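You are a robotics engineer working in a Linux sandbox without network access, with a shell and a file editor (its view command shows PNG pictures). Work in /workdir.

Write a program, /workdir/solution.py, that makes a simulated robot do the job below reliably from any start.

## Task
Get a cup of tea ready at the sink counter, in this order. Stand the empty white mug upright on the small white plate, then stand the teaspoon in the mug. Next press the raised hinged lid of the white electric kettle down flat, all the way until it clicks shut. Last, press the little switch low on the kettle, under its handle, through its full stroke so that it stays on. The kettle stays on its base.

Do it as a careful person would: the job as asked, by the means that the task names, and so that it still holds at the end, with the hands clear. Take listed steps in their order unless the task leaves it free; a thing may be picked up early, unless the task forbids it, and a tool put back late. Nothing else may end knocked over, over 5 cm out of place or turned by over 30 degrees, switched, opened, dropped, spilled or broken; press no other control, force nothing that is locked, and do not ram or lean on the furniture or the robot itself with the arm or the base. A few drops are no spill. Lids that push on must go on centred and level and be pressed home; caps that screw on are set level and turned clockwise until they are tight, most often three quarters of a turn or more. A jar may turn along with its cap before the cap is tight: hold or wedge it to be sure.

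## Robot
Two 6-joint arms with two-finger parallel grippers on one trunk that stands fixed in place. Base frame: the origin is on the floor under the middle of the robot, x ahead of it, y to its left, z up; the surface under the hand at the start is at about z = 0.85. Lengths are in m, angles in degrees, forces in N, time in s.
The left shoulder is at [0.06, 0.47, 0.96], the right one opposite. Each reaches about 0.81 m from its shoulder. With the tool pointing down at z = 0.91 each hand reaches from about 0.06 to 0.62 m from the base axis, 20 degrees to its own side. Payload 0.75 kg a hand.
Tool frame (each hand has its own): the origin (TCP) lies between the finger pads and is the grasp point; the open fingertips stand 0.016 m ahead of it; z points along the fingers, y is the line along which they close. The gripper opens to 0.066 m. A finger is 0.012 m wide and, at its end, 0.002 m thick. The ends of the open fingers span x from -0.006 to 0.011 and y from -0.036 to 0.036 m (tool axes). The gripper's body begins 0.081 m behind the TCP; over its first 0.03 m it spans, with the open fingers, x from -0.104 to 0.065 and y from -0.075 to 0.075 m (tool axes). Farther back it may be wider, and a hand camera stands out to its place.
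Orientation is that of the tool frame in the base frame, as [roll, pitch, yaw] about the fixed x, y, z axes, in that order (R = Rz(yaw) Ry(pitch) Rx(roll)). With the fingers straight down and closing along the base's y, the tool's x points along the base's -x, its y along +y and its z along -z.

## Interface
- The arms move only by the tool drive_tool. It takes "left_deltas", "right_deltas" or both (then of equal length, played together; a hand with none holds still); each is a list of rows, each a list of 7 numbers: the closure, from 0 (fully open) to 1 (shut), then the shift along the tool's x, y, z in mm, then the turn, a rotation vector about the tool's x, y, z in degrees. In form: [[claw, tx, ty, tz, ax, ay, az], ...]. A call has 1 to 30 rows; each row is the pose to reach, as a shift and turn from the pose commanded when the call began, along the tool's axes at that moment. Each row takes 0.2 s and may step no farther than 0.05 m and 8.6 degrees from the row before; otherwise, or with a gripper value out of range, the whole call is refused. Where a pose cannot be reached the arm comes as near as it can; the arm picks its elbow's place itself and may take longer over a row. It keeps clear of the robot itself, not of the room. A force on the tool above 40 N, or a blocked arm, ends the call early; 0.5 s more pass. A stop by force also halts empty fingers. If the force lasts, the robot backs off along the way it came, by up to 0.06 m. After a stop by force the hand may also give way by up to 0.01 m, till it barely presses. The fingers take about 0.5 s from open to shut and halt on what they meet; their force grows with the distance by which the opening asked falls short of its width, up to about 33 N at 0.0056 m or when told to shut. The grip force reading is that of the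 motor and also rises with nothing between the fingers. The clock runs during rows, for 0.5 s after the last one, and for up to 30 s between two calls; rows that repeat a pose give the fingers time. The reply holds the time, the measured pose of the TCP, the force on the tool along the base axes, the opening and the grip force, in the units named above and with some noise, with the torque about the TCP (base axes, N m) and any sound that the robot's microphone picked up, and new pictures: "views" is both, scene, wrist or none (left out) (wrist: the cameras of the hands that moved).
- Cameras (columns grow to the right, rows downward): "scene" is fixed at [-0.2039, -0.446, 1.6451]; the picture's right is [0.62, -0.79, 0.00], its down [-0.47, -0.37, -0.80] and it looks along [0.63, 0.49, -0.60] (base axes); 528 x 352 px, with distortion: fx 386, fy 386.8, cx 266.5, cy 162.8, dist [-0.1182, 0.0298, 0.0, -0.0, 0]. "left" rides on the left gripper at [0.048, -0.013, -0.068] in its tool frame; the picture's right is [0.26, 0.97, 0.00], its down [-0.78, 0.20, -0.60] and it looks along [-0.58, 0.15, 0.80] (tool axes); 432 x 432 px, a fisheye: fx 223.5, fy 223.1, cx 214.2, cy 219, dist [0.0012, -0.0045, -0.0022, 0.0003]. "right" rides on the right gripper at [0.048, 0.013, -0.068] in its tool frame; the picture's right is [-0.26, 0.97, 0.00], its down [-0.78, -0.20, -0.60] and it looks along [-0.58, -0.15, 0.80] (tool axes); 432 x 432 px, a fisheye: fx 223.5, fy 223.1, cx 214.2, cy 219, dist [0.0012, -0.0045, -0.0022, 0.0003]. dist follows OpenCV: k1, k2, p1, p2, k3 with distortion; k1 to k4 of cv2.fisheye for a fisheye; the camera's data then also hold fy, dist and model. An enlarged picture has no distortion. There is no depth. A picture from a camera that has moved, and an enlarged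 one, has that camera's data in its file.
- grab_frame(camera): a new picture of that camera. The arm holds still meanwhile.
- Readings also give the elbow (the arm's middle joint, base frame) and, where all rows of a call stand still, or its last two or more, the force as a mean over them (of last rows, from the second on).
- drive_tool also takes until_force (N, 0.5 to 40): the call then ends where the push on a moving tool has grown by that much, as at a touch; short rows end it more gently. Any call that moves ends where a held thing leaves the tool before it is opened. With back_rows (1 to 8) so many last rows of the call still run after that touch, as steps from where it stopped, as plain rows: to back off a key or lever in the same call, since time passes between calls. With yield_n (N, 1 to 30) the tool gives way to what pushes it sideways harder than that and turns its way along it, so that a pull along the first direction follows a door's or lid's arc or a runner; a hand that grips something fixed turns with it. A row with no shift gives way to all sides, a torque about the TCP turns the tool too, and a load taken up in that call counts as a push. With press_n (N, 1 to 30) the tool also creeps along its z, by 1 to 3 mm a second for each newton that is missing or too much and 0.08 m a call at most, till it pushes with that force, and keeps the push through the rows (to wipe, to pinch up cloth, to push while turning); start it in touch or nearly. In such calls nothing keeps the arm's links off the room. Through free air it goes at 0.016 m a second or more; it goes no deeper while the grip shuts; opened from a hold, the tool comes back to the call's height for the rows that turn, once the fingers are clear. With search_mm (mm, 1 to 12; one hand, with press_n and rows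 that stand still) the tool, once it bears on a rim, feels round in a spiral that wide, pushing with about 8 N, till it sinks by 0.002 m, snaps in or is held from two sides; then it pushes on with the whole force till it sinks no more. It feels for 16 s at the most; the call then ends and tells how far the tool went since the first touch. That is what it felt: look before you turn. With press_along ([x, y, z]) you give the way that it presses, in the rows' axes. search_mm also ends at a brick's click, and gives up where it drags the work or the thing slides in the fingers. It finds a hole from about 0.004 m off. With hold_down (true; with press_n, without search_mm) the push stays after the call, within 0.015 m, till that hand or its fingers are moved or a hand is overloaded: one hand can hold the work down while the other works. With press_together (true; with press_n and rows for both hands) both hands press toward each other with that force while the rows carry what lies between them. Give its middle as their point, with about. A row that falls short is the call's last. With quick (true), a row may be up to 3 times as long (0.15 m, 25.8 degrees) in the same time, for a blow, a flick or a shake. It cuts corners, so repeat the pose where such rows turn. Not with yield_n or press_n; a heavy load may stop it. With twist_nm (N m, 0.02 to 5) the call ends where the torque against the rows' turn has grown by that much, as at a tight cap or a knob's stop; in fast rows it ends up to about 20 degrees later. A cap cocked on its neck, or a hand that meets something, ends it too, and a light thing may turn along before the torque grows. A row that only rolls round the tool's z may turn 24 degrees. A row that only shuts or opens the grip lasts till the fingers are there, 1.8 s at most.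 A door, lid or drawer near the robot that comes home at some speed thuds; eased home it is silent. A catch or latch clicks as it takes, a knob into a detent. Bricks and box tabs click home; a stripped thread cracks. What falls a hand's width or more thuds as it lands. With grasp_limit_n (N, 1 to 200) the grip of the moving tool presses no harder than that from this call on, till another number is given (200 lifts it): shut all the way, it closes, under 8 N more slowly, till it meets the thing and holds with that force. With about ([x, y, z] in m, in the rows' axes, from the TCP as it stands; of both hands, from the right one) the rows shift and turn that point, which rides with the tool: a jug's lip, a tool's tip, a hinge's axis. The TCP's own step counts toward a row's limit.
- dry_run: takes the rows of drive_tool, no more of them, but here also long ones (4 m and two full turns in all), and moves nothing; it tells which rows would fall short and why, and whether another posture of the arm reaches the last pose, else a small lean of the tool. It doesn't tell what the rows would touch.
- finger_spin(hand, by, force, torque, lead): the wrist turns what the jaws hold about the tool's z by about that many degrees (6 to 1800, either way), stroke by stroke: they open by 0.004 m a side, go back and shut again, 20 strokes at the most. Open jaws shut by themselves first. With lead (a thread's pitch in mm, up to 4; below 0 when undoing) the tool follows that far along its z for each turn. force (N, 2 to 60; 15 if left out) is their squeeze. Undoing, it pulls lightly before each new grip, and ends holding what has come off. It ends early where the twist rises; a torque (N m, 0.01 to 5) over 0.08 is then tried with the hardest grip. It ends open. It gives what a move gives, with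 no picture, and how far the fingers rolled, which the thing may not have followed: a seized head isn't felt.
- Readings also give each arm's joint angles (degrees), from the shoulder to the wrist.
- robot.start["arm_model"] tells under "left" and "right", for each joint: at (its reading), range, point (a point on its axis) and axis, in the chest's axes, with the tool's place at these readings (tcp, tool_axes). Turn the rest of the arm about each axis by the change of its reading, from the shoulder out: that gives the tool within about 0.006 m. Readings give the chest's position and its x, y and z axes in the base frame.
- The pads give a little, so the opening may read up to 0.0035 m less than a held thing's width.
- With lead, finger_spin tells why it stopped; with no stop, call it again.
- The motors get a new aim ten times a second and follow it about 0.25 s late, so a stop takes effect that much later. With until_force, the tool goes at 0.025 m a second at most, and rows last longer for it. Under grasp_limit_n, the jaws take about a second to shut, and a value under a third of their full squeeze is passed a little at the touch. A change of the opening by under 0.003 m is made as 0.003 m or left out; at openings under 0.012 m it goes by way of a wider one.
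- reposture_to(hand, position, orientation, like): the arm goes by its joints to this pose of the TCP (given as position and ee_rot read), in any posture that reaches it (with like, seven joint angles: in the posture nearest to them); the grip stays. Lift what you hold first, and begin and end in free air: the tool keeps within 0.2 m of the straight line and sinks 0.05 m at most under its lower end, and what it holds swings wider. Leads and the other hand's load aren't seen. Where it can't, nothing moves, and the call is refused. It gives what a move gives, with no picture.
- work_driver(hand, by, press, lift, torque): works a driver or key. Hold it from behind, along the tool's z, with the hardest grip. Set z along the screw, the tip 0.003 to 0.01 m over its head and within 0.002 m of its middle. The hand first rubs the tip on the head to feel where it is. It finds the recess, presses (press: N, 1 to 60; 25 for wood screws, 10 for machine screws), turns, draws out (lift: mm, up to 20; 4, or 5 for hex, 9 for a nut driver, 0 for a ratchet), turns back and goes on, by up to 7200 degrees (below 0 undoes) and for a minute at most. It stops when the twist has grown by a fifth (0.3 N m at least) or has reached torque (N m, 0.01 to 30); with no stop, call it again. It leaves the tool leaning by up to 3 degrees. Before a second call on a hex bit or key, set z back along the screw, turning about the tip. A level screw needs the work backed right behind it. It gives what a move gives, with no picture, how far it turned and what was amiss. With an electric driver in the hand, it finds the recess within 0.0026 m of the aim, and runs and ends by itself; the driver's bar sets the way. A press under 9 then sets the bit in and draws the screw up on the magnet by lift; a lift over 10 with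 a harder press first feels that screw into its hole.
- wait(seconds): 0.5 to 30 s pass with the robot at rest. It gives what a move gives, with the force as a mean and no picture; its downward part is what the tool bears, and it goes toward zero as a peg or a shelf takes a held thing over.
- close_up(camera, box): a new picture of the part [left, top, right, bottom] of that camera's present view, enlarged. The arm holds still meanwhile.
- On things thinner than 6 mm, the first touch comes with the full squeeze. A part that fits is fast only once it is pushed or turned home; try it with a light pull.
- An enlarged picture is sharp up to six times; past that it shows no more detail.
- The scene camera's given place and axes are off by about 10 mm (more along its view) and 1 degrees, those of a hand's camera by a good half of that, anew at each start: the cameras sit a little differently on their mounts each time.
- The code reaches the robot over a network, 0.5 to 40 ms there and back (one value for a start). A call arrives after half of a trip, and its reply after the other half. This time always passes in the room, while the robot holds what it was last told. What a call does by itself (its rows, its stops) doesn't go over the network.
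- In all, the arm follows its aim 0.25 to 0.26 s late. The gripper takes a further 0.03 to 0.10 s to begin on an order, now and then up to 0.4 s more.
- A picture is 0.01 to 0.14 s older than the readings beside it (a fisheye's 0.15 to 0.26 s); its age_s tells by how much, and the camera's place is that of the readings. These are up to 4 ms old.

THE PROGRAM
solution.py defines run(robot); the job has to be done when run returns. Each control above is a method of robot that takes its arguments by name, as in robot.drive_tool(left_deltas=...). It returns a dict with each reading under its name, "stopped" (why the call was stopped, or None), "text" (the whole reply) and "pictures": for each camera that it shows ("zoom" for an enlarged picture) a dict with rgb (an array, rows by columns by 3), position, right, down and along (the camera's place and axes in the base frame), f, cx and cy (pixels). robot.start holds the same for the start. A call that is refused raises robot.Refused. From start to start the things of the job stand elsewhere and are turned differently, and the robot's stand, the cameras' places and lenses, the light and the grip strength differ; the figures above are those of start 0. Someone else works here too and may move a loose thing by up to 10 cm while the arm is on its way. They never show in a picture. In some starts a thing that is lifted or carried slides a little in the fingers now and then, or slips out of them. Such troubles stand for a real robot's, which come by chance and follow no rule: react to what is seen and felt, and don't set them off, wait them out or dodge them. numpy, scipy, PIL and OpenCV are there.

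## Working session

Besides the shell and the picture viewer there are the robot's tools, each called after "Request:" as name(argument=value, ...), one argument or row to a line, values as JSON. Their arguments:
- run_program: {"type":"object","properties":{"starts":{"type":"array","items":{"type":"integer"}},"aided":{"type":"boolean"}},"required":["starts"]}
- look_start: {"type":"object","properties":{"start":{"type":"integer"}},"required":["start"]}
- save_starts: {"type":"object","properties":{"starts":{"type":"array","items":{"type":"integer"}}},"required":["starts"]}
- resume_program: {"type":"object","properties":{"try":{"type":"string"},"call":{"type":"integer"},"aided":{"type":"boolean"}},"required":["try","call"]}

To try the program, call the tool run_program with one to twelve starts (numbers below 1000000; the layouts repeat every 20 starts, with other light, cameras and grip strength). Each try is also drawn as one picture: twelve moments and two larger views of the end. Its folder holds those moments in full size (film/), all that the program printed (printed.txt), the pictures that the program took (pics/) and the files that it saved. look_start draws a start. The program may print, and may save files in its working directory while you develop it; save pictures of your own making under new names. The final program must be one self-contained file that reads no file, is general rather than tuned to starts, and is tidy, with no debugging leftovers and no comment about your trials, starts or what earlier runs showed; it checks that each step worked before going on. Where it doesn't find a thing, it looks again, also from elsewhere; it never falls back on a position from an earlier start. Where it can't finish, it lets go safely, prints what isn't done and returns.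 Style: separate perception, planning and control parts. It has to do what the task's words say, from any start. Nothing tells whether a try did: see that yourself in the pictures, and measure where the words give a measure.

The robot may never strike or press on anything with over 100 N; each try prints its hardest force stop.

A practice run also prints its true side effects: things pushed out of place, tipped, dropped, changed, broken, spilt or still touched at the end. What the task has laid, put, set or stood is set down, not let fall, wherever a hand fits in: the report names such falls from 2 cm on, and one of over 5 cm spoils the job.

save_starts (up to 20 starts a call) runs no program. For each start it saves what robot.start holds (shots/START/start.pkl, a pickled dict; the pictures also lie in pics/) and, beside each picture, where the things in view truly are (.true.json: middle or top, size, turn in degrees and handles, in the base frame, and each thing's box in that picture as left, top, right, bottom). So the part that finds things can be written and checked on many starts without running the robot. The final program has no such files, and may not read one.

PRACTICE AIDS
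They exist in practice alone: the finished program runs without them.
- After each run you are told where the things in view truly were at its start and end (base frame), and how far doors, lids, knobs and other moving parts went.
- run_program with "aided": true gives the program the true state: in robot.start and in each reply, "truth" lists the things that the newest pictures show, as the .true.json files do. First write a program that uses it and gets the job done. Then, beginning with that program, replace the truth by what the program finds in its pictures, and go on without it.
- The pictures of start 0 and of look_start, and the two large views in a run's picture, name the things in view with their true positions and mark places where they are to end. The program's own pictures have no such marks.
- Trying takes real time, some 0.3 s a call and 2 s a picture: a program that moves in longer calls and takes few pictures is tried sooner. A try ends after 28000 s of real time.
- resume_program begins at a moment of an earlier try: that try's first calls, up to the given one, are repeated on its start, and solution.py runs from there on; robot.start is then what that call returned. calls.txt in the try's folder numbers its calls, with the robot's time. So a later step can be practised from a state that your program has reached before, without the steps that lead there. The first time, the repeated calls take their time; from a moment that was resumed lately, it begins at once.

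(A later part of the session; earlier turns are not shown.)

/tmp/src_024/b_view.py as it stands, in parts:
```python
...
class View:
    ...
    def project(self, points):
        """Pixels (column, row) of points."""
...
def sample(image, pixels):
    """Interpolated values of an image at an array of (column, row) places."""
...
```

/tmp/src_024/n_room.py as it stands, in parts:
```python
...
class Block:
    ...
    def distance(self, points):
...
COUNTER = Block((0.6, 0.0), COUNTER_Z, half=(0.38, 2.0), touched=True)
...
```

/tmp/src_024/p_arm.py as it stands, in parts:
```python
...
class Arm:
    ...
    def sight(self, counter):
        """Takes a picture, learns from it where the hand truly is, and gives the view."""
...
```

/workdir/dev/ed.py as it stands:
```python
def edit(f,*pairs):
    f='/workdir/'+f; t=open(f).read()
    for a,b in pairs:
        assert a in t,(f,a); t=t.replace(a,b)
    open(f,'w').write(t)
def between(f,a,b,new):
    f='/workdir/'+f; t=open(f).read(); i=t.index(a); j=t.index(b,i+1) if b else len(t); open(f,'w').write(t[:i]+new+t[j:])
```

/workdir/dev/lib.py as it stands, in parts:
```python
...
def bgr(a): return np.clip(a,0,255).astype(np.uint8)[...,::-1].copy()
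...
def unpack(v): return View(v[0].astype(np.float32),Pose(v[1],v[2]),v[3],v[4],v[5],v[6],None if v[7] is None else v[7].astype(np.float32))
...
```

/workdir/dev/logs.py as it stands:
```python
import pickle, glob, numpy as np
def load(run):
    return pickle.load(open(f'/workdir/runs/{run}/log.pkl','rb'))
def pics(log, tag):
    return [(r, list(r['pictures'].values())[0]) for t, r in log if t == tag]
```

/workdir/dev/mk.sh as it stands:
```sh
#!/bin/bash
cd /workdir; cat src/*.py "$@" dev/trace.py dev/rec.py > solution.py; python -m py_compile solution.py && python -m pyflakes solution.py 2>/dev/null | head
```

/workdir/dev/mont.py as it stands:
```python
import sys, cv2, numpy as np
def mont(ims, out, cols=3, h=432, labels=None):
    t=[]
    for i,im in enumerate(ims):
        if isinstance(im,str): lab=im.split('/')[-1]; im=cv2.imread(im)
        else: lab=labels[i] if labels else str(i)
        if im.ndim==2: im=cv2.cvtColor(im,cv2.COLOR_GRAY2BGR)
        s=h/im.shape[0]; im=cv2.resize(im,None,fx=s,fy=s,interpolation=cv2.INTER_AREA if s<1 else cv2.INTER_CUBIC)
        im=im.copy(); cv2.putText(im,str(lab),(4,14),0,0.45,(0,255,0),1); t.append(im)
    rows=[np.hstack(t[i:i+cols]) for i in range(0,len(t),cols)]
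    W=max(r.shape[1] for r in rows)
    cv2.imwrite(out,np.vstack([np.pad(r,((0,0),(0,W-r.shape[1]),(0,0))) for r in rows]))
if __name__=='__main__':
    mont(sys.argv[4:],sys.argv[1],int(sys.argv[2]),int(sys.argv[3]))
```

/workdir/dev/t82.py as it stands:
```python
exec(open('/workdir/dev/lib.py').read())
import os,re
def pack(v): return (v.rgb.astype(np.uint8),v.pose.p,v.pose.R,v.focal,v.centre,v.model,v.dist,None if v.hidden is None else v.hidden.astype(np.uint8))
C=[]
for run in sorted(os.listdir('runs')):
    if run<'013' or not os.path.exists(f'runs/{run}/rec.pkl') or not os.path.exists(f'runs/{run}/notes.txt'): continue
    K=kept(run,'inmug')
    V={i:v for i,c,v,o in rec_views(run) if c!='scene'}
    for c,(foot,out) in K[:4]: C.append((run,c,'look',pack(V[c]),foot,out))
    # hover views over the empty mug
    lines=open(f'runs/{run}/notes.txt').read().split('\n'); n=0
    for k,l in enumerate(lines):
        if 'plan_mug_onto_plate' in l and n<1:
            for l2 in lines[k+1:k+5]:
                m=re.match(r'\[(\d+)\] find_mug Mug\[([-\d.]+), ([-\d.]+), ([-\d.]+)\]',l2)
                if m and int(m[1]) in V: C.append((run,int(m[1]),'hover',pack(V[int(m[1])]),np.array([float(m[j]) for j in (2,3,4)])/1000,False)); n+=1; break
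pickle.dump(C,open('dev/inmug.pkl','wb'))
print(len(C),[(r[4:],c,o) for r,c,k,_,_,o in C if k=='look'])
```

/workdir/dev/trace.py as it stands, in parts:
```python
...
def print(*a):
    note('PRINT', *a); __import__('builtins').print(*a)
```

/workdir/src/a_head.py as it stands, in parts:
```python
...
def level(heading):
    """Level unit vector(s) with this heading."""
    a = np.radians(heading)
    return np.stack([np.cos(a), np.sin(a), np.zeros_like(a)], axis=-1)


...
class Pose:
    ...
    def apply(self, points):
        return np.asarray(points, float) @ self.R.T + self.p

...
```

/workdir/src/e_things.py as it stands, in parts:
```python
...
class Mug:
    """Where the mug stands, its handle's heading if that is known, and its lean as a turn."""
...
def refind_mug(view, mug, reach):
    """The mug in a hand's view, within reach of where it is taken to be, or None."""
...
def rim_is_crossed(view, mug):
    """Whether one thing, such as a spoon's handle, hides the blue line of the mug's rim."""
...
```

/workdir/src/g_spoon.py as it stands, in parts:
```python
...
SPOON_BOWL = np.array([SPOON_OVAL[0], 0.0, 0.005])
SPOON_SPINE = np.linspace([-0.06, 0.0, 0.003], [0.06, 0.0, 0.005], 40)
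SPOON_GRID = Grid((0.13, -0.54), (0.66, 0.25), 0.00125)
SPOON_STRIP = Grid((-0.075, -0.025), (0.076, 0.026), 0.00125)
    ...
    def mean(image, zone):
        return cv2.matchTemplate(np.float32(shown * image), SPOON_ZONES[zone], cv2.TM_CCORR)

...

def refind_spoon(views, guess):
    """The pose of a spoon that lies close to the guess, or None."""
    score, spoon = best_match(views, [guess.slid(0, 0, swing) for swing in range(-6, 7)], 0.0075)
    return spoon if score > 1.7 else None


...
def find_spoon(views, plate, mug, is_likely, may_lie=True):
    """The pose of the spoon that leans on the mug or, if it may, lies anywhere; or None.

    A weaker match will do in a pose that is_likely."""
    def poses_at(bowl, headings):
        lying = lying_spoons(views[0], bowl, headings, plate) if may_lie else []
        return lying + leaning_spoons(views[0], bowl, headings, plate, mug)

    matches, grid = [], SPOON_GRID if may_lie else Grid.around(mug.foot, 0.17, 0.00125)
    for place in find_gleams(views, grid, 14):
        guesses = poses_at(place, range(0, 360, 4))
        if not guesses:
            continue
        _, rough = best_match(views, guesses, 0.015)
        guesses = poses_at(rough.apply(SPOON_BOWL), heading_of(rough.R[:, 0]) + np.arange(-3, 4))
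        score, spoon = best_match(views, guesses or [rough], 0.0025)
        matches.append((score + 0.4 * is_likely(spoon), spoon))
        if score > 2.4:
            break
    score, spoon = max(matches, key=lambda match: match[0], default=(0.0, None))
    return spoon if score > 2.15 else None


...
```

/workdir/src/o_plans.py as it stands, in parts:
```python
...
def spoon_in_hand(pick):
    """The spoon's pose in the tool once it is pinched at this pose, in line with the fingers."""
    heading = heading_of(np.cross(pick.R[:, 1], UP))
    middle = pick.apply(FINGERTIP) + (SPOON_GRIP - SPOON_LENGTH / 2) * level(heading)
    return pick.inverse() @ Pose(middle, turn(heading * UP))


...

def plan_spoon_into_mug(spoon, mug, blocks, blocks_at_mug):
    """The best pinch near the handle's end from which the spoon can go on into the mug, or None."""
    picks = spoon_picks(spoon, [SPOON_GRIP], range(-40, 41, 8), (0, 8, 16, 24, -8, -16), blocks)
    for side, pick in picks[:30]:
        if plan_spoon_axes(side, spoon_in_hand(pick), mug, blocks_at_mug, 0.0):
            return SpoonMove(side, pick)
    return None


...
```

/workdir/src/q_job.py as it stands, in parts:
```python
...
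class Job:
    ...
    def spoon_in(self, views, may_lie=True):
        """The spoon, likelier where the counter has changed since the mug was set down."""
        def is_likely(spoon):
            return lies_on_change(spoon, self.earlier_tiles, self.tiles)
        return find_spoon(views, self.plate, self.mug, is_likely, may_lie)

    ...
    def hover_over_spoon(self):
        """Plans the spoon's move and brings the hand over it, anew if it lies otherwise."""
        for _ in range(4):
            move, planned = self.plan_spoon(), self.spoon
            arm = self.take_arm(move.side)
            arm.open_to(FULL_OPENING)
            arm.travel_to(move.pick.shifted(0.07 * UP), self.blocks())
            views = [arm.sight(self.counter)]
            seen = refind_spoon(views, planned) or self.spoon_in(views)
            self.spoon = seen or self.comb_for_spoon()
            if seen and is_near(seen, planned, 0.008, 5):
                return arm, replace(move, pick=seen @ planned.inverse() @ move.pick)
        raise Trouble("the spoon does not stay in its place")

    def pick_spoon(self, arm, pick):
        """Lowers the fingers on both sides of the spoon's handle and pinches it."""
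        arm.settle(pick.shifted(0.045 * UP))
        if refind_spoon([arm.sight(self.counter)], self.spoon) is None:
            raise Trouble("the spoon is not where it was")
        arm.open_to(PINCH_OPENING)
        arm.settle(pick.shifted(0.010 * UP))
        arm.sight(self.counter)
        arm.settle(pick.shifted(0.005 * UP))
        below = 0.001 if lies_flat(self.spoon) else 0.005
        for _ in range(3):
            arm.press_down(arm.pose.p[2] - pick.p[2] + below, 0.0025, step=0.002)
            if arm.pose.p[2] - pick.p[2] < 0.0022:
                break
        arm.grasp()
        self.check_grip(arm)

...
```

View /workdir/view/a.png

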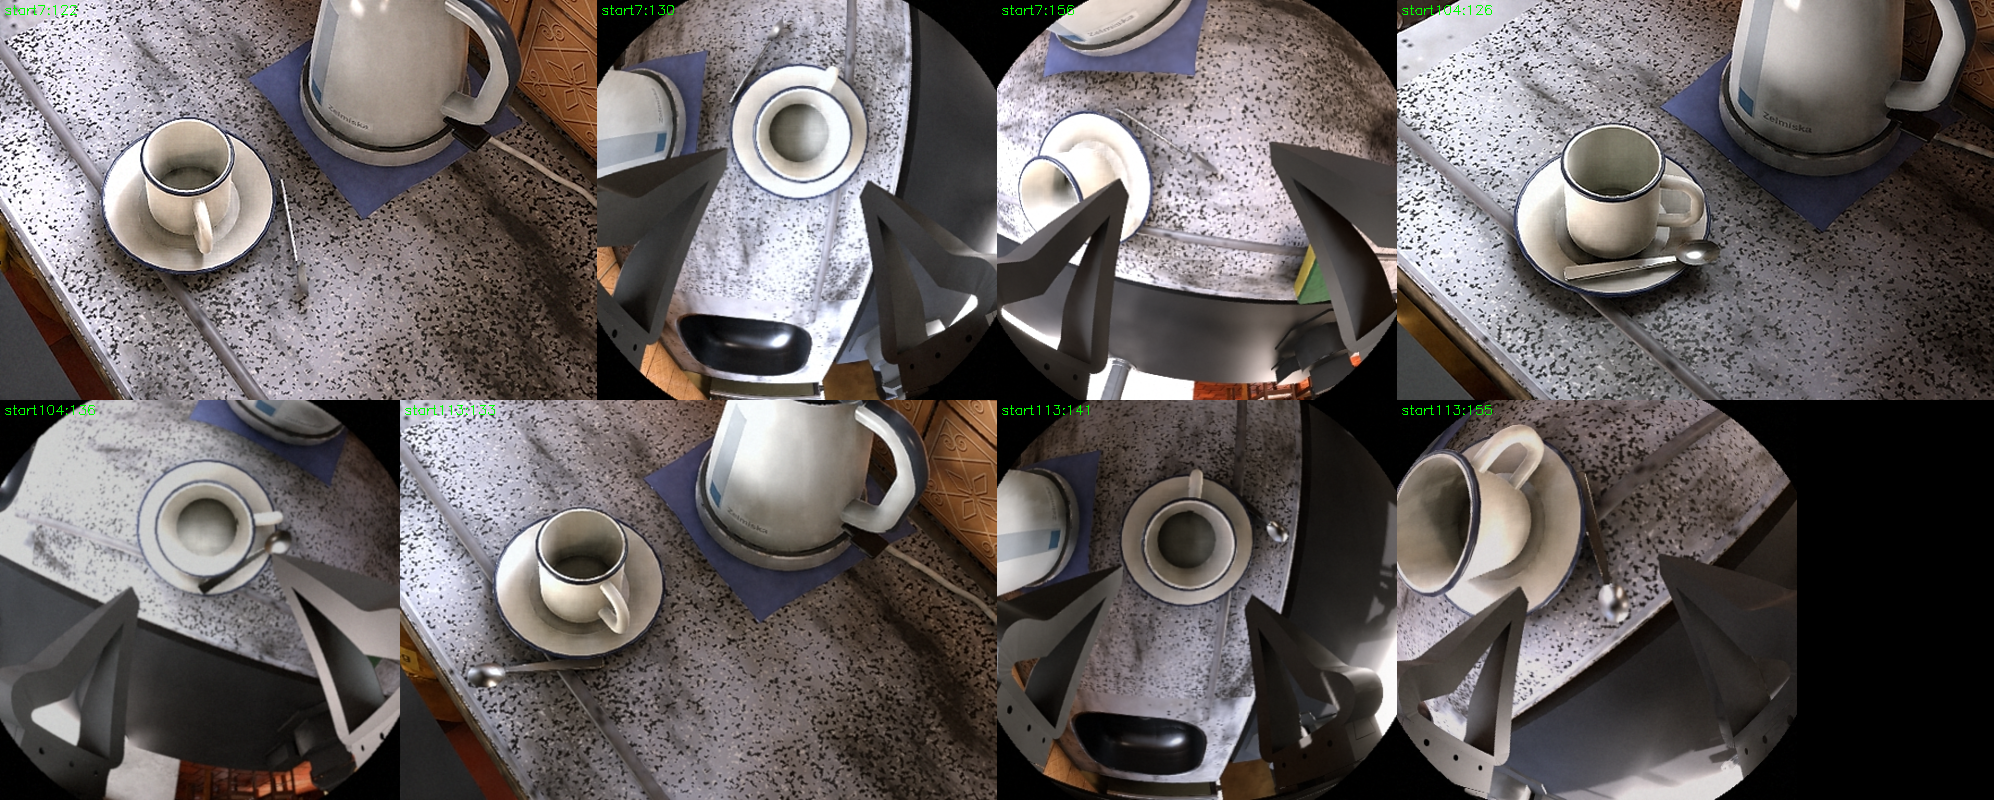

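```bash
cd /workdir && python dev/t82.py > /dev/null; cat > dev/t89.py <<'E'
exec(open('/workdir/dev/lib.py').read())
C=[c for c in pickle.load(open('dev/inmug.pkl','rb')) if c[2]=='look' and c[0].startswith('025')]
rows=[]
for run,c,k,v,foot,out in C:
    view=unpack(v); mug=Mug(foot)
    around = level(np.arange(0, 360, 2))
    points = mug.rim + np.arange(0.034, 0.0475, 0.0005)[:, None, None] * around
    red, _, blue = np.moveaxis(sample(np.log(view.rgb + 15), view.project(points)), 2, 0)
    white = ndimage.uniform_filter1d(2 * red - blue, 5, axis=1, mode="wrap")
    line = (ndimage.grey_closing(white, size=(15, 1)) - white)[7:-7].max(axis=0)
    print(run,c,out,(line.min()/np.median(line)).round(2),2*line.argmin(),np.median(line).round(2),(line<0.2*np.median(line)).sum())
    pts=mug.rim+np.arange(0.025,0.056,0.0003)[:,None,None]*level(np.arange(0,360,0.3))
    im=bgr(sample(view.rgb,view.project(pts))); cv2.putText(im,f'{run}:{c} {out}',(0,10),0,0.4,(0,255,0)); rows.append(im)
cv2.imwrite('view/a.png',np.vstack(rows))
E
rm -f view/a.png; python dev/t89.py
```

```text
025_start104 136 True 0.0 210 0.74 6
025_start113 141 False 0.7 178 1.12 0
025_start113 352 False 0.52 172 1.12 0
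025_start7 130 False 0.59 8 1.18 0
025_start902 178 False 0.66 20 1.22 0
025_start902 223 False 0.71 206 1.19 0
025_start902 265 False 0.61 206 1.19 0
025_start902 322 False 0.72 214 1.17 0
```

View /workdir/view/a.png

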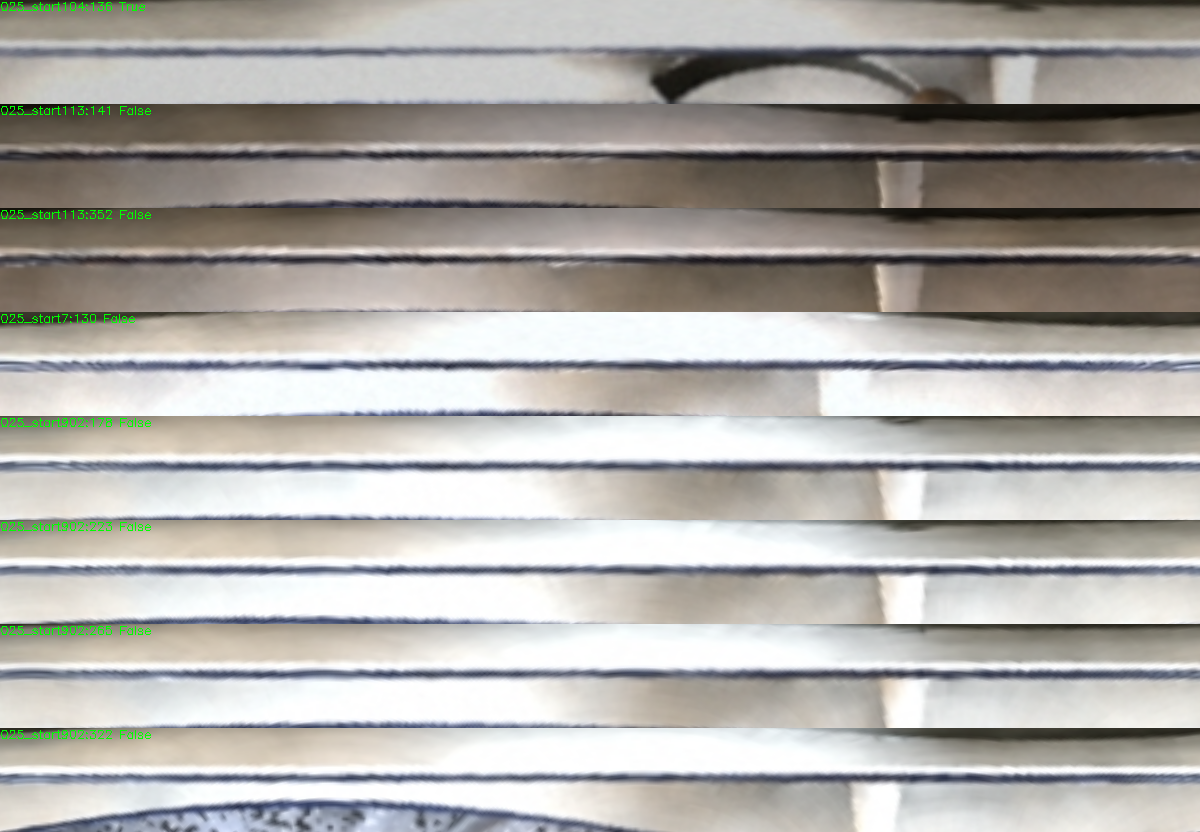

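```bash
cd /workdir && cat > dev/t84.py <<'E'
exec(open('/workdir/dev/lib.py').read())
def variants(view, mug):
    around=level(np.arange(0, 360, 2))
    points = mug.rim + np.arange(0.036, 0.0426, 0.0005)[:, None, None] * around
    col = sample(np.log(view.rgb + 15), view.project(points))
    col = ndimage.uniform_filter1d(col, 5, axis=1, mode="wrap")
    out=[]
    for g in (col[...,0], 2*col[...,0]-col[...,2]):
        for w in (3,5):
            line = (g[:-w]-g[w:]).max(axis=0)
            out.append(line.min()/np.median(line))
    return out
C=pickle.load(open('dev/inmug.pkl','rb'))
R={}
for run,c,k,v,foot,out in C:
    if k!='look': continue
    if run.startswith('018') and c<200 or run.startswith('025'): out=False
    if run=='024_start104': out=True
    v=unpack(v); m=refind_mug(v,Mug(foot),0.02) or Mug(foot)
    R.setdefault(out,[]).append(variants(v,m))
for k,L in R.items():
    L=np.sort(np.array(L),axis=0); print(k,len(L)); print(L[:3].round(2) if not k else L[-3:].round(2))
E
python dev/t84.py
```

```text
False 23
[[0.52 0.49 0.46 0.45]
 [0.61 0.53 0.55 0.54]
 [0.61 0.55 0.64 0.59]]
True 33
[[0.05 0.05 0.05 0.04]
 [0.05 0.06 0.05 0.06]
 [0.06 0.06 0.06 0.06]]
```

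```bash
cd /workdir && python - <<'E'
exec(open('dev/ed.py').read())
between('src/e_things.py','def rim_is_crossed',None,'''def rim_is_crossed(view, mug):
    """Whether one thing, such as a spoon's handle, hides where the mug's blue rim begins."""
    around = level(np.arange(0, 360, 2))
    points = mug.rim + np.arange(0.036, 0.0426, 0.0005)[:, None, None] * around
    red = sample(np.log(view.rgb[..., 0] + 15), view.project(points))
    red = ndimage.uniform_filter1d(red, 5, axis=1, mode="wrap")
    edge = (red[:-3] - red[3:]).max(axis=0)
    hidden = around[edge < 0.25 * np.median(edge)]
    return len(hidden) > 0 and np.linalg.norm(hidden.mean(axis=0)) > 0.9


''')
E
awk '/dev drop/{f=1} f' runs/025_start902/notes.txt | grep -v "rim mug\|> stand\|plan_look" | awk '/    match/{printf "%s ", $3; next} {print}' | cut -c1-200 | head -110
```

```text
[205] PRINT Beginning this step again, because dev drop.
[205] > let_go
[214]   rim plate [352.7, -188.7, 850.0] [0.81, 0.79, 0.0]
[214] find_mug Mug[352.5, -188.6, 856.0] 270.0 
[214] TRUTH teaspoon [0.374, -0.284, 0.853] 166.0 178 [0.848, 0.858]
[214] TRUTH small enamel plate [0.355, -0.184, 0.859] 158.0 0 [0.85, 0.869]
[223]   sight r 548 [-6, 1, 4, 0, 0, 0] tip [328, -196, 1013] open 65.9
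[223] find_mug Mug[352.9, -188.4, 856.0] 270.0 
[223] rim_is_crossed False
2.69 [223] find_spoon P[367.3, -288.2, 850.0]h167z[0.0, 0.0, 1.0]
[223] pick right at 103 skew 0 pitch 0 [27.0, 15.0, 109.0, 0.0, 56.0, -140.0] aside None
[228]   sight r 244 [3, -4, -2, 1, 0, 0] tip [409, -302, 916] open 65.9
2.44 [228] refind_spoon P[370.9, -289.0, 850.0]h167z[0.0, 0.0, 1.0]
[231]   sight r 185 [0, 0, -1, 0, 0, 0] tip [411, -298, 894] open 65.9
2.38 [231] refind_spoon P[369.7, -288.7, 850.0]h167z[0.0, 0.0, 1.0]
[236]   sight r 67 [0, 0, -1, 0, 0, 0] tip [411, -298, 859] open 33.8
[242] press 5.3 1.7/6 -0.2/10 -0.3/15 -0.3/21
[246] PRINT Beginning this step again, because dev drop.
[246] > let_go
[256]   rim plate [352.7, -188.8, 850.0] [0.81, 0.79, 0.0]
[256] find_mug Mug[352.5, -188.6, 856.0] 270.0 
[256] TRUTH teaspoon [0.354, -0.292, 0.855] 167.0 176 [0.847, 0.863]
[256] TRUTH small enamel plate [0.355, -0.184, 0.859] 158.0 0 [0.85, 0.869]
[265]   sight r 558 [-4, 1, 3, 0, 0, 0] tip [332, -194, 1015] open 65.9
[265] find_mug Mug[352.9, -188.4, 856.0] 270.0 
[265] rim_is_crossed False
1.51 1.27 1.77 2.31 1.56 2.50 [265] find_spoon P[350.1, -295.2, 850.0]h168z[0.0, 0.0, 1.0]
[265] pick right at 103 skew -32 pitch 8 [23.0, 14.0, 111.0, 9.0, 59.0, -117.0] aside None
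[270]   sight r 165 [4, -3, -1, 1, 0, 0] tip [394, -307, 918] open 65.9
1.98 [270] refind_spoon P[347.6, -294.6, 850.0]h167z[0.0, 0.0, 1.0]
[273]   sight r 122 [0, 0, -1, 0, 0, 0] tip [388, -303, 895] open 65.9
1.85 [273] refind_spoon P[352.5, -295.7, 850.0]h167z[0.0, 0.0, 1.0]
[277]   sight r 58 [0, 0, -1, 0, 0, 0] tip [387, -303, 860] open 33.8
[282] press 4.0 1.0/6 0.8/14 0.9/19
[287]   sight r 567 [-6, 3, 3, 0, -1, -1] tip [291, -188, 975] open 11.9
[287] find_mug Mug[363.7, -162.3, 856.0] None 
[287] PRINT Beginning this step again, because the mug is not where it was.
[287] > let_go
[303] press 42.2 40.1/6 36.8/5 33.8/7 30.0/5 25.7/6 21.8/8 18.4/3 15.4/7 12.3/8 7.5/3 3.2/7 2.0/18 2.1/20
[313]   rim plate [362.1, -169.9, 850.0] [0.81, 0.81, 0.1]
[313] find_mug Mug[363.7, -162.1, 856.0] 260.0 
[313] TRUTH teaspoon [0.356, -0.283, 0.856] 150.0 10 [0.849, 0.863]
[313] TRUTH small enamel plate [0.365, -0.165, 0.859] 160.0 0 [0.85, 0.869]
[322]   sight r 539 [4, -4, 0, 1, -1, 0] tip [348, -174, 1006] open 65.9
[322] find_mug Mug[364.2, -162.1, 856.0] 260.0 
[322] rim_is_crossed False
1.54 1.28 1.69 1.50 2.37 1.52 1.22 1.66 2.36 2.36 1.30 1.63 1.30 1.69 [322] find_spoon P[354.3, -289.2, 850.0]h144z[0.0, 0.0, 1.0]
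[322] pick right at 103 skew 0 pitch 0 [26.0, 11.0, 115.0, 0.0, 54.0, -118.0] aside None
[327]   sight r 203 [4, -1, 0, 0, 0, 0] tip [389, -314, 919] open 65.9
2.41 [327] refind_spoon P[350.8, -285.5, 850.0]h148z[0.0, 0.0, 1.0]
[330]   sight r 157 [0, 0, -1, 0, 0, 0] tip [385, -307, 894] open 65.9
2.76 [330] refind_spoon P[348.6, -284.2, 850.0]h148z[0.0, 0.0, 1.0]
[334]   sight r 72 [0, 0, -1, 0, 0, 0] tip [386, -307, 859] open 33.8
[340] press 5.2 3.0/7 0.6/6 0.1/13 0.1/14
[347]   sight r 600 [-5, 3, 2, 0, -1, -1] tip [302, -164, 975] open 12.2
[347] find_mug Mug[363.8, -162.0, 856.0] 180.0 
[357] press 112.9 110.1/6 106.9/5 106.4/7 106.2/8
[368]   rim plate [362.0, -169.9, 850.0] [0.81, 0.81, 0.08]
[368] find_mug Mug[363.4, -162.2, 856.0] 260.0 
[368] TRUTH teaspoon [0.379, -0.161, 0.911] -177.0 50 [0.861, 0.961]
[368] TRUTH small enamel plate [0.364, -0.165, 0.859] 160.0 0 [0.85, 0.869]
[377]   sight r 563 [3, -4, 1, 1, 0, 0] tip [348, -174, 1011] open 65.9
[377] find_mug Mug[363.9, -162.2, 856.0] 260.0 
[377] rim_is_crossed True
[377] > withdraw
[377] > let_go
```

```bash
cd /workdir && python - <<'E'
exec(open('dev/ed.py').read())
edit('src/g_spoon.py',
('''def refind_spoon(views, guess):''','''def refind_spoon(views, guess, least=CLEAR_MATCH):'''),
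('return spoon if score > 1.7 else None','return spoon if score > least else None'),
('return spoon if score > 2.15 else None','return spoon if score > CLEAR_MATCH else None'),
('SPOON_GRID = ','CLEAR_MATCH, FAINT_MATCH = 2.15, 1.5\nSPOON_GRID = '))
edit('src/q_job.py',
('''            seen = refind_spoon(views, planned) or self.spoon_in(views)
''','''            seen = (refind_spoon(views, planned) or self.spoon_in(views)
                    or refind_spoon(views, planned, FAINT_MATCH))
'''),
('if refind_spoon([arm.sight(self.counter)], self.spoon) is None:','if refind_spoon([arm.sight(self.counter)], self.spoon, FAINT_MATCH) is None:'))
edit('src/o_plans.py',
('''def plan_spoon_into_mug(''','''def can_swing_into_line(pick, blocks):
    """Whether the spoon's bowl has room where this pinch swings it to."""
    bowl = (pick @ spoon_in_hand(pick)).apply([SPOON_BOWL])
    return all(block.distance(bowl)[0] > 0.012 for block in blocks if block is not COUNTER)


def plan_spoon_into_mug('''),
('''    for side, pick in picks[:30]:
''','''    for side, pick in [option for option in picks if can_swing_into_line(option[1], blocks)][:30]:
'''))
E
cat dev/t14.py | head -40
```

```text
exec(open('/workdir/dev/lib.py').read())
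def layout(n):
    T={}
    for f in glob.glob(f'/workdir/shots/{n}/pics/*.true.json'):
        j=json.load(open(f)); j=j if isinstance(j,list) else j.get('things',j); T.update({t['name']:t for t in j})
    m=T['white mug']; mug=Mug((np.array(m['centre'])-0.0193*level(float(m['yaw'])))*[1,1,0]+.85*UP,float(m['yaw']))
    plate=np.array(T['small enamel plate']['centre'])*[1,1,0]+.85*UP
    K=Pose(np.array(T['kettle lid']['pivot'])-turn([0,0,-80])@LID_HINGE,turn([0,0,-80]))
    s=T['teaspoon']; return mug,plate,K,Pose(np.array(s['centre'])*[1,1,0]+.85*UP,turn([0,0,s['yaw']]))
def job_for(n):
    mug,plate,K,sp=layout(n); J=Job.__new__(Job); J.room=room_blocks(K.p[1]-.48); J.kettle=K; J.plate=plate; J.mug=mug; J.spoon=sp; J.lid=LID_OPEN; return J
if __name__=='__main__':
  for n in range(20):
    J=job_for(n); mug=J.mug; m=plan_mug_onto_plate(J.mug,J.plate,J.blocks(without='mug'))
    d='none' if m is None else f"{m.side[0]} m {m.merit:.2f} relay {level_distance(m.target,J.plate):.2f}"
    J.mug=Mug(J.plate+PLATE_FLOOR*UP,None)
    try: p=J.plan_spoon()
    except Trouble as t: print(n,t); continue
    sp=J.spoon; J.spoon=None; look=plan_look_from(J.mug.rim+.17*UP,J.blocks()); print("   looks",[(l and l[0][0]) for l in (plan_look_from(c,J.blocks()) for c in CLOSE_LOOKOUTS)])
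    print(n,J.plate[:2],d,'|',p.side[0],'skew %.0f pitch %.0f'%(wrap(heading_of(np.cross(p.pick.R[:,1],UP))-heading_of(sp.R[:,0])),angle_between(p.pick.R[:,2],-UP)),p.aside is not None,look and (look[0],joints_for(*look).round(),round(merit(*look,J.blocks()),2)))
```

```bash
cd /workdir && python dev/t14.py | grep -v looks | cut -c1-120; python dev/lint.py; bash dev/mk.sh /tmp/drop_spoon.py
```

```text
0 [ 0.354 -0.099] l m 0.59 relay 0.00 | r skew 0 pitch 0 False ('right', array([  56.,    8.,   88.,   -6.,   71., -155.
1 [ 0.355 -0.099] l m 0.59 relay 0.00 | r skew 16 pitch 0 False ('right', array([  55.,    8.,   88.,   -6.,   71., -155
2 [ 0.355 -0.184] l m 0.88 relay 0.18 | r skew 0 pitch 0 False ('right', array([  49.,   -4.,  102.,   -7.,   68., -154.
3 [ 0.356 -0.017] l m 0.88 relay 0.00 | r skew 0 pitch 0 False ('left', array([ -53.,   33.,   50.,  -11.,   87., -135.]
4 [ 0.353 -0.049] l m 0.86 relay 0.00 | r skew 0 pitch 0 False ('right', array([ 52.,  16.,  77.,   6.,  74., 155.]), 0.
5 [0.355 0.035] l m 0.88 relay 0.00 | r skew 0 pitch 0 False ('left', array([ -52.,   18.,   73.,   -6.,   75., -156.]),
6 [ 0.354 -0.073] l m 0.73 relay 0.00 | r skew 0 pitch 0 False ('right', array([  57.,   12.,   83.,   -6.,   72., -155.
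7 [ 0.352 -0.018] l m 0.85 relay 0.00 | r skew 0 pitch 0 False ('left', array([ -53.,   33.,   50.,  -11.,   87., -135.]
8 [ 0.357 -0.065] l m 0.77 relay 0.00 | r skew 0 pitch 0 False ('right', array([ 50.,  13.,  80.,   6.,  73., 155.]), 0.
9 [0.355 0.026] l m 0.88 relay 0.00 | r skew 0 pitch 0 False ('left', array([ -50.,   23.,   65.,  -11.,   81., -133.]),
10 [ 0.354 -0.145] l m 0.88 relay 0.17 | r skew -24 pitch 0 False ('right', array([  52.,    1.,   96.,   -7.,   69., -1
11 [ 0.364 -0.107] l m 0.59 relay 0.00 | r skew 0 pitch 0 False ('right', array([  54.,    8.,   88.,   -6.,   71., -155
12 [ 0.353 -0.096] l m 0.59 relay 0.00 | r skew 0 pitch 0 False ('right', array([  56.,    8.,   88.,   -6.,   71., -155
13 [ 0.354 -0.002] l m 0.88 relay 0.00 | r skew 0 pitch 0 False ('left', array([ -52.,   29.,   56.,  -11.,   84., -134.
14 [ 0.348 -0.089] l m 0.73 relay 0.00 | r skew 0 pitch 0 False ('right', array([  57.,    9.,   87.,   -6.,   71., -155
15 [ 0.352 -0.174] l m 0.88 relay 0.17 | r skew 0 pitch 0 False ('right', array([  50.,   -3.,  101.,   -7.,   68., -154
16 [ 0.357 -0.027] l m 0.88 relay 0.00 | r skew 0 pitch 0 False ('left', array([ -53.,   36.,   45.,  -11.,   89., -135.
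17 [ 0.351 -0.144] l m 0.88 relay 0.17 | r skew 0 pitch 0 False ('right', array([  53.,    1.,   97.,   -7.,   69., -154
18 [0.356 0.02 ] l m 0.88 relay 0.00 | r skew 0 pitch 0 False ('left', array([ -50.,   25.,   63.,  -11.,   82., -133.])
19 [ 0.36  -0.179] l m 0.59 relay 0.18 | r skew -16 pitch 0 False ('right', array([  49.,   -3.,  101.,   -7.,   68., -1
unused []
undefined []
long [508, 536, 865, 1139, 1199, 1270, 1783, 1905] 2379 lines
```

Request:
run_program(
  starts=[104,113,115,116,118],
  aided=true,
)

```text
start 104: the program ran to its end; ended at 1288 s after 437 calls; force stops 0; side effects: none; picture: runs/026_start104/film.png
truly, at the start (base frame, m): white mug middle [0.371, 0.198, 0.889], turned -38.0 degrees; small enamel plate middle [0.353, -0.049, 0.86], turned -47.0 degrees; teaspoon middle [0.468, -0.306, 0.853], turned -71.0 degrees; grounds mug top [0.356, 0.209, 0.856], turned -38.0 degrees; kettle lid middle [0.593, -0.125, 1.119], turned to 82.0 degrees (shut 0.0, open 82.0); kettle switch middle [0.602, -0.177, 0.889], turned to 0.0 degrees (shut 0.0, open 14.0); water jug middle [0.416, -0.6, 0.925], turned 0.0 degrees; sponge middle [0.281, -0.379, 0.87]; sink tap middle [0.603, 0.46, 1.053], turned to 0.0 degrees (shut 0.0, open 120.0); immersion heater middle [0.448, -0.48, 0.867], turned 180.0 degrees; coffee bean jar lid middle [0.26, -0.76, 0.964], turned -90.0 degrees; coffee bean jar middle [0.26, -0.76, 0.909], turned -90.0 degrees; sink blind winder middle [0.652, -0.426, 1.344], turned to 0.0 degrees (shut 0.0, open 1440.0); immersion heater plug middle [0.688, -0.55, 1.0], turned -90.0 degrees; kettle base plug middle [0.688, -0.36, 1.0], turned -90.0 degrees; immersion heater switch middle [0.67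, -0.66, 0.993], turned to -0.0 degrees (shut 0.0, open 55.0)
truly, at the end (base frame, m): white mug middle [0.366, -0.065, 0.894], turned -56.0 degrees; small enamel plate middle [0.354, -0.049, 0.86], turned -46.0 degrees; teaspoon middle [0.34, -0.107, 0.907], turned -80.0 degrees; grounds mug top [0.355, -0.05, 0.862], turned -56.0 degrees; kettle lid middle [0.593, -0.125, 1.119], turned to 82.0 degrees (shut 0.0, open 82.0); kettle switch middle [0.602, -0.177, 0.889], turned to 0.0 degrees (shut 0.0, open 14.0); water jug middle [0.416, -0.6, 0.925], turned 0.0 degrees; sponge middle [0.281, -0.379, 0.87]; sink tap middle [0.603, 0.46, 1.053], turned to 0.0 degrees (shut 0.0, open 120.0); immersion heater middle [0.448, -0.48, 0.867], turned 180.0 degrees; coffee bean jar lid middle [0.26, -0.76, 0.964], turned -90.0 degrees; coffee bean jar middle [0.26, -0.76, 0.909], turned -90.0 degrees; sink blind winder middle [0.652, -0.426, 1.344], turned to 0.0 degrees (shut 0.0, open 1440.0); immersion heater plug middle [0.688, -0.55, 1.0], turned -90.0 degrees; kettle base plug middle [0.688, -0.36, 1.0], turned -90.0 degrees; immersion heater switch middle [0.67, -0.66, 0.993], turned to -0.0 degrees (shut 0.0, open 55.0)
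truly, parts that move: kettle lid turns from 0 (shut) to 82 (open) degrees: 82 at the start, 82 to 82 on the way, 82 at the end; kettle switch turns from 0 (shut) to 14 (open) degrees: 0 at the start, 0 to 0 on the way, 0 at the end; sink tap turns from 0 (shut) to 120 (open) degrees: 0 at the start, 0 to 0 on the way, 0 at the end; sink blind winder turns from 0 (shut) to 1440 (open) degrees: 0 at the start, 0 to 0 on the way, 0 at the end; immersion heater switch turns from 0 (shut) to 55 (open) degrees: -0 at the start, -0 to -0 on the way, -0 at the end
Beginning this step again, because dev drop.
Beginning this step again, because the spoon was not found.
Beginning this step again, because the spoon is out of reach.
Beginning this step again, because the spoon was not found.
Beginning this step again, because the spoon was not found.
Beginning this step again, because the spoon was not found.
ended: the spoon did not come to stand in the mug

start 113: the program ran to its end; ended at 572 s after 286 calls; force stops 0; side effects: teaspoon is still touched; picture: runs/026_start113/film.png
truly, at the start (base frame, m): white mug middle [0.342, 0.23, 0.889], turned -79.0 degrees; small enamel plate middle [0.354, -0.002, 0.859], turned 62.0 degrees; teaspoon middle [0.414, -0.3, 0.853], turned 40.0 degrees; kettle lid middle [0.593, -0.075, 1.119], turned to 82.0 degrees (shut 0.0, open 82.0); kettle switch middle [0.602, -0.127, 0.889], turned to 0.0 degrees (shut 0.0, open 14.0); water jug middle [0.416, -0.55, 0.925], turned 0.0 degrees; coffee bean jar lid middle [0.26, -0.71, 0.964], turned -90.0 degrees; sink tap middle [0.603, 0.51, 1.053], turned to 0.0 degrees (shut 0.0, open 120.0); sponge middle [0.281, -0.329, 0.87]; immersion heater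 middle [0.448, -0.43, 0.867], turned 180.0 degrees; coffee bean jar middle [0.26, -0.71, 0.909], turned -90.0 degrees; sink blind winder middle [0.652, -0.376, 1.344], turned to 0.0 degrees (shut 0.0, open 1440.0); immersion heater plug middle [0.688, -0.5, 1.0], turned -90.0 degrees; ground coffee jar lid middle [0.25, -0.82, 0.934], turned -90.0 degrees; immersion heater switch middle [0.67, -0.61, 0.993], turned to -0.0 degrees (shut 0.0, open 55.0); kettle base plug middle [0.688, -0.31, 1.0], turned -90.0 degrees
truly, at the end (base frame, m): white mug middle [0.355, -0.001, 0.894], turned -100.0 degrees; small enamel plate middle [0.356, 0.006, 0.859], turned 57.0 degrees; teaspoon middle [0.191, -0.087, 0.855], turned 52.0 degrees; grounds mug top [0.359, 0.018, 0.861], turned -100.0 degrees; kettle lid middle [0.593, -0.075, 1.119], turned to 82.0 degrees (shut 0.0, open 82.0); kettle switch middle [0.602, -0.127, 0.889], turned to 0.0 degrees (shut 0.0, open 14.0); water jug middle [0.416, -0.55, 0.925], turned 0.0 degrees; coffee bean jar lid middle [0.26, -0.71, 0.964], turned -90.0 degrees; sink tap middle [0.603, 0.51, 1.053], turned to 0.0 degrees (shut 0.0, open 120.0); sponge middle [0.281, -0.329, 0.87]; immersion heater middle [0.448, -0.43, 0.867], turned 180.0 degrees; coffee bean jar middle [0.26, -0.71, 0.909], turned -90.0 degrees; sink blind winder middle [0.652, -0.376, 1.344], turned to 0.0 degrees (shut 0.0, open 1440.0); immersion heater plug middle [0.688, -0.5, 1.0], turned -90.0 degrees; ground coffee jar lid middle [0.25, -0.82, 0.934], turned -90.0 degrees; immersion heater switch middle [0.67, -0.61, 0.993], turned to -0.0 degrees (shut 0.0, open 55.0)
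truly, parts that move: kettle lid turns from 0 (shut) to 82 (open) degrees: 82 at the start, 82 to 82 on the way, 82 at the end; kettle switch turns from 0 (shut) to 14 (open) degrees: 0 at the start, 0 to 0 on the way, 0 at the end; sink tap turns from 0 (shut) to 120 (open) degrees: 0 at the start, 0 to 0 on the way, 0 at the end; sink blind winder turns from 0 (shut) to 1440 (open) degrees: 0 at the start, 0 to 0 on the way, 0 at the end; immersion heater switch turns from 0 (shut) to 55 (open) degrees: -0 at the start, -0 to -0 on the way, -0 at the end
Beginning this step again, because dev drop.
Beginning this step again, because dev drop.
ended: the spoon was not found

start 115: the program ran to its end; ended at 732 s after 411 calls; force stops 1, the hardest at 40 N; side effects: none; picture: runs/026_start115/film.png
truly, at the start (base frame, m): white mug middle [0.367, 0.111, 0.889], turned -65.0 degrees; small enamel plate middle [0.352, -0.174, 0.861], turned -164.0 degrees; teaspoon middle [0.501, -0.316, 0.853], turned 138.0 degrees; grounds mug top [0.359, 0.128, 0.856], turned -65.0 degrees; kettle lid middle [0.593, -0.125, 1.119], turned to 82.0 degrees (shut 0.0, open 82.0); kettle switch middle [0.602, -0.177, 0.889], turned to 0.0 degrees (shut 0.0, open 14.0); water jug middle [0.416, -0.6, 0.925], turned 0.0 degrees; sponge middle [0.281, -0.379, 0.87]; sink tap middle [0.603, 0.46, 1.053], turned to 0.0 degrees (shut 0.0, open 120.0); immersion heater middle [0.448, -0.48, 0.867], turned 180.0 degrees; coffee bean jar lid middle [0.26, -0.76, 0.964], turned -90.0 degrees; coffee bean jar middle [0.26, -0.76, 0.909], turned -90.0 degrees; sink blind winder middle [0.652, -0.426, 1.344], turned to 0.0 degrees (shut 0.0, open 1440.0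); immersion heater plug middle [0.688, -0.55, 1.0], turned -90.0 degrees; kettle base plug middle [0.688, -0.36, 1.0], turned -90.0 degrees; immersion heater switch middle [0.67, -0.66, 0.993], turned to -0.0 degrees (shut 0.0, open 55.0)
truly, at the end (base frame, m): white mug middle [0.361, -0.19, 0.895], turned -82.0 degrees; small enamel plate middle [0.352, -0.174, 0.86], turned -164.0 degrees; teaspoon middle [0.38, -0.171, 0.915], turned -176.0 degrees; grounds mug top [0.357, -0.171, 0.862], turned -82.0 degrees; kettle lid middle [0.593, -0.125, 1.119], turned to 82.0 degrees (shut 0.0, open 82.0); kettle switch middle [0.602, -0.177, 0.889], turned to 0.0 degrees (shut 0.0, open 14.0); water jug middle [0.416, -0.6, 0.925], turned 0.0 degrees; sponge middle [0.278, -0.404, 0.87]; sink tap middle [0.603, 0.46, 1.053], turned to 0.0 degrees (shut 0.0, open 120.0); immersion heater middle [0.448, -0.48, 0.867], turned 180.0 degrees; coffee bean jar lid middle [0.26, -0.76, 0.964], turned -90.0 degrees; sink blind winder middle [0.652, -0.426, 1.344], turned to 0.0 degrees (shut 0.0, open 1440.0); coffee bean jar middle [0.26, -0.76, 0.909], turned -90.0 degrees; immersion heater plug middle [0.688, -0.55, 1.0], turned -90.0 degrees; kettle base plug middle [0.688, -0.36, 1.0], turned -90.0 degrees; immersion heater switch middle [0.67, -0.66, 0.993], turned to -0.0 degrees (shut 0.0, open 55.0)
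truly, parts that move: kettle lid turns from 0 (shut) to 82 (open) degrees: 82 at the start, 82 to 82 on the way, 82 at the end; kettle switch turns from 0 (shut) to 14 (open) degrees: 0 at the start, 0 to 0 on the way, 0 at the end; sink tap turns from 0 (shut) to 120 (open) degrees: 0 at the start, 0 to 0 on the way, 0 at the end; sink blind winder turns from 0 (shut) to 1440 (open) degrees: 0 at the start, 0 to 0 on the way, 0 at the end; immersion heater switch turns from 0 (shut) to 55 (open) degrees: -0 at the start, -0 to -0 on the way, -0 at the end
Beginning this step again, because dev drop.
Beginning this step again, because dev drop.
Beginning this step again, because the right arm met something, or lost what it held.
Beginning this step again, because the spoon does not stay in its place.

start 116: the program ran to its end; ended at 521 s after 292 calls; force stops 0; side effects: none; picture: runs/026_start116/film.png
truly, at the start (base frame, m): white mug middle [0.42, 0.252, 0.889], turned -23.0 degrees; small enamel plate middle [0.357, -0.027, 0.859], turned -116.0 degrees; teaspoon middle [0.411, -0.251, 0.853], turned 12.0 degrees; kettle lid middle [0.593, -0.075, 1.119], turned to 82.0 degrees (shut 0.0, open 82.0); water jug middle [0.416, -0.55, 0.925], turned 0.0 degrees; coffee bean jar lid middle [0.26, -0.71, 0.964], turned -90.0 degrees; sponge middle [0.281, -0.329, 0.87]; sink tap middle [0.603, 0.51, 1.053], turned to 0.0 degrees (shut 0.0, open 120.0); immersion heater middle [0.448, -0.43, 0.867], turned 180.0 degrees; coffee bean jar middle [0.26, -0.71, 0.909], turned -90.0 degrees; sink blind winder middle [0.652, -0.376, 1.344], turned to 0.0 degrees (shut 0.0, open 1440.0); immersion heater plug middle [0.688, -0.5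, 1.0], turned -90.0 degrees; ground coffee jar lid middle [0.25, -0.82, 0.934], turned -90.0 degrees; immersion heater switch middle [0.67, -0.61, 0.993], turned to -0.0 degrees (shut 0.0, open 55.0); kettle base plug middle [0.688, -0.31, 1.0], turned -90.0 degrees; ground coffee jar middle [0.25, -0.82, 0.894], turned -90.0 degrees
truly, at the end (base frame, m): white mug middle [0.372, -0.043, 0.894], turned -50.0 degrees; small enamel plate middle [0.357, -0.027, 0.859], turned -116.0 degrees; teaspoon middle [0.359, -0.013, 0.911], turned -91.0 degrees; grounds mug top [0.361, -0.029, 0.861], turned -50.0 degrees; kettle lid middle [0.593, -0.075, 1.119], turned to 82.0 degrees (shut 0.0, open 82.0); water jug middle [0.416, -0.55, 0.925], turned 0.0 degrees; coffee bean jar lid middle [0.26, -0.71, 0.964], turned -90.0 degrees; sink tap middle [0.603, 0.51, 1.053], turned to 0.0 degrees (shut 0.0, open 120.0); sponge middle [0.281, -0.329, 0.87]; immersion heater middle [0.448, -0.43, 0.867], turned 180.0 degrees; coffee bean jar middle [0.26, -0.71, 0.909], turned -90.0 degrees; sink blind winder middle [0.652, -0.376, 1.344], turned to 0.0 degrees (shut 0.0, open 1440.0); immersion heater plug middle [0.688, -0.5, 1.0], turned -90.0 degrees; ground coffee jar lid middle [0.25, -0.82, 0.934], turned -90.0 degrees; immersion heater switch middle [0.67, -0.61, 0.993], turned to -0.0 degrees (shut 0.0, open 55.0); kettle base plug middle [0.688, -0.31, 1.0], turned -90.0 degrees
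truly, parts that move: kettle lid turns from 0 (shut) to 82 (open) degrees: 82 at the start, 82 to 82 on the way, 82 at the end; sink tap turns from 0 (shut) to 120 (open) degrees: 0 at the start, 0 to 0 on the way, 0 at the end; sink blind winder turns from 0 (shut) to 1440 (open) degrees: 0 at the start, 0 to 0 on the way, 0 at the end; immersion heater switch turns from 0 (shut) to 55 (open) degrees: -0 at the start, -0 to -0 on the way, -0 at the end; kettle switch turns from 0 (shut) to 14 (open) degrees: 0 at the start, 0 to 0 on the way, 0 at the end
Beginning this step again, because dev drop.
Beginning this step again, because dev drop.

start 118: the program ran to its end; ended at 527 s after 283 calls; force stops 0; side effects: none; picture: runs/026_start118/film.png
truly, at the start (base frame, m): white mug middle [0.446, 0.224, 0.889], turned 44.0 degrees; small enamel plate middle [0.356, 0.02, 0.859], turned 5.0 degrees; teaspoon middle [0.44, -0.311, 0.853], turned -97.0 degrees; grounds mug top [0.433, 0.211, 0.856], turned 44.0 degrees; kettle lid middle [0.593, -0.125, 1.119], turned to 82.0 degrees (shut 0.0, open 82.0); kettle switch middle [0.602, -0.177, 0.889], turned to 0.0 degrees (shut 0.0, open 14.0); water jug middle [0.416, -0.6, 0.925], turned 0.0 degrees; sponge middle [0.281, -0.379, 0.87]; sink tap middle [0.603, 0.46, 1.053], turned to 0.0 degrees (shut 0.0, open 120.0); immersion heater middle [0.448, -0.48, 0.867], turned 180.0 degrees; coffee bean jar lid middle [0.26, -0.76, 0.964], turned -90.0 degrees; coffee bean jar middle [0.26, -0.76, 0.909], turned -90.0 degrees; sink blind winder middle [0.652, -0.426, 1.344], turned to 0.0 degrees (shut 0.0, open 1440.0); immersion heater plug middle [0.688, -0.55, 1.0], turned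 -90.0 degrees; kettle base plug middle [0.688, -0.36, 1.0], turned -90.0 degrees; immersion heater switch middle [0.67, -0.66, 0.993], turned to -0.0 degrees (shut 0.0, open 55.0)
truly, at the end (base frame, m): white mug middle [0.375, 0.025, 0.894], turned 18.0 degrees; small enamel plate middle [0.356, 0.02, 0.859], turned 5.0 degrees; teaspoon middle [0.222, -0.173, 0.859], turned 20.0 degrees; grounds mug top [0.358, 0.019, 0.861], turned 18.0 degrees; kettle lid middle [0.593, -0.125, 1.119], turned to 82.0 degrees (shut 0.0, open 82.0); kettle switch middle [0.602, -0.177, 0.889], turned to 0.0 degrees (shut 0.0, open 14.0); water jug middle [0.416, -0.6, 0.925], turned 0.0 degrees; sponge middle [0.281, -0.379, 0.87]; sink tap middle [0.603, 0.46, 1.053], turned to 0.0 degrees (shut 0.0, open 120.0); immersion heater middle [0.448, -0.48, 0.867], turned 180.0 degrees; coffee bean jar lid middle [0.26, -0.76, 0.964], turned -90.0 degrees; coffee bean jar middle [0.26, -0.76, 0.909], turned -90.0 degrees; sink blind winder middle [0.652, -0.426, 1.344], turned to 0.0 degrees (shut 0.0, open 1440.0); immersion heater plug middle [0.688, -0.55, 1.0], turned -90.0 degrees; kettle base plug middle [0.688, -0.36, 1.0], turned -90.0 degrees; immersion heater switch middle [0.67, -0.66, 0.993], turned to -0.0 degrees (shut 0.0, open 55.0)
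truly, parts that move: kettle lid turns from 0 (shut) to 82 (open) degrees: 82 at the start, 82 to 82 on the way, 82 at the end; kettle switch turns from 0 (shut) to 14 (open) degrees: 0 at the start, 0 to 0 on the way, 0 at the end; sink tap turns from 0 (shut) to 120 (open) degrees: 0 at the start, 0 to 0 on the way, 0 at the end; sink blind winder turns from 0 (shut) to 1440 (open) degrees: 0 at the start, 0 to 0 on the way, 0 at the end; immersion heater switch turns from 0 (shut) to 55 (open) degrees: -0 at the start, -0 to -0 on the way, -0 at the end
Beginning this step again, because the right arm met something, or lost what it held.
Beginning this step again, because dev drop.
Beginning this step again, because dev drop.
ended: the spoon was not found
```

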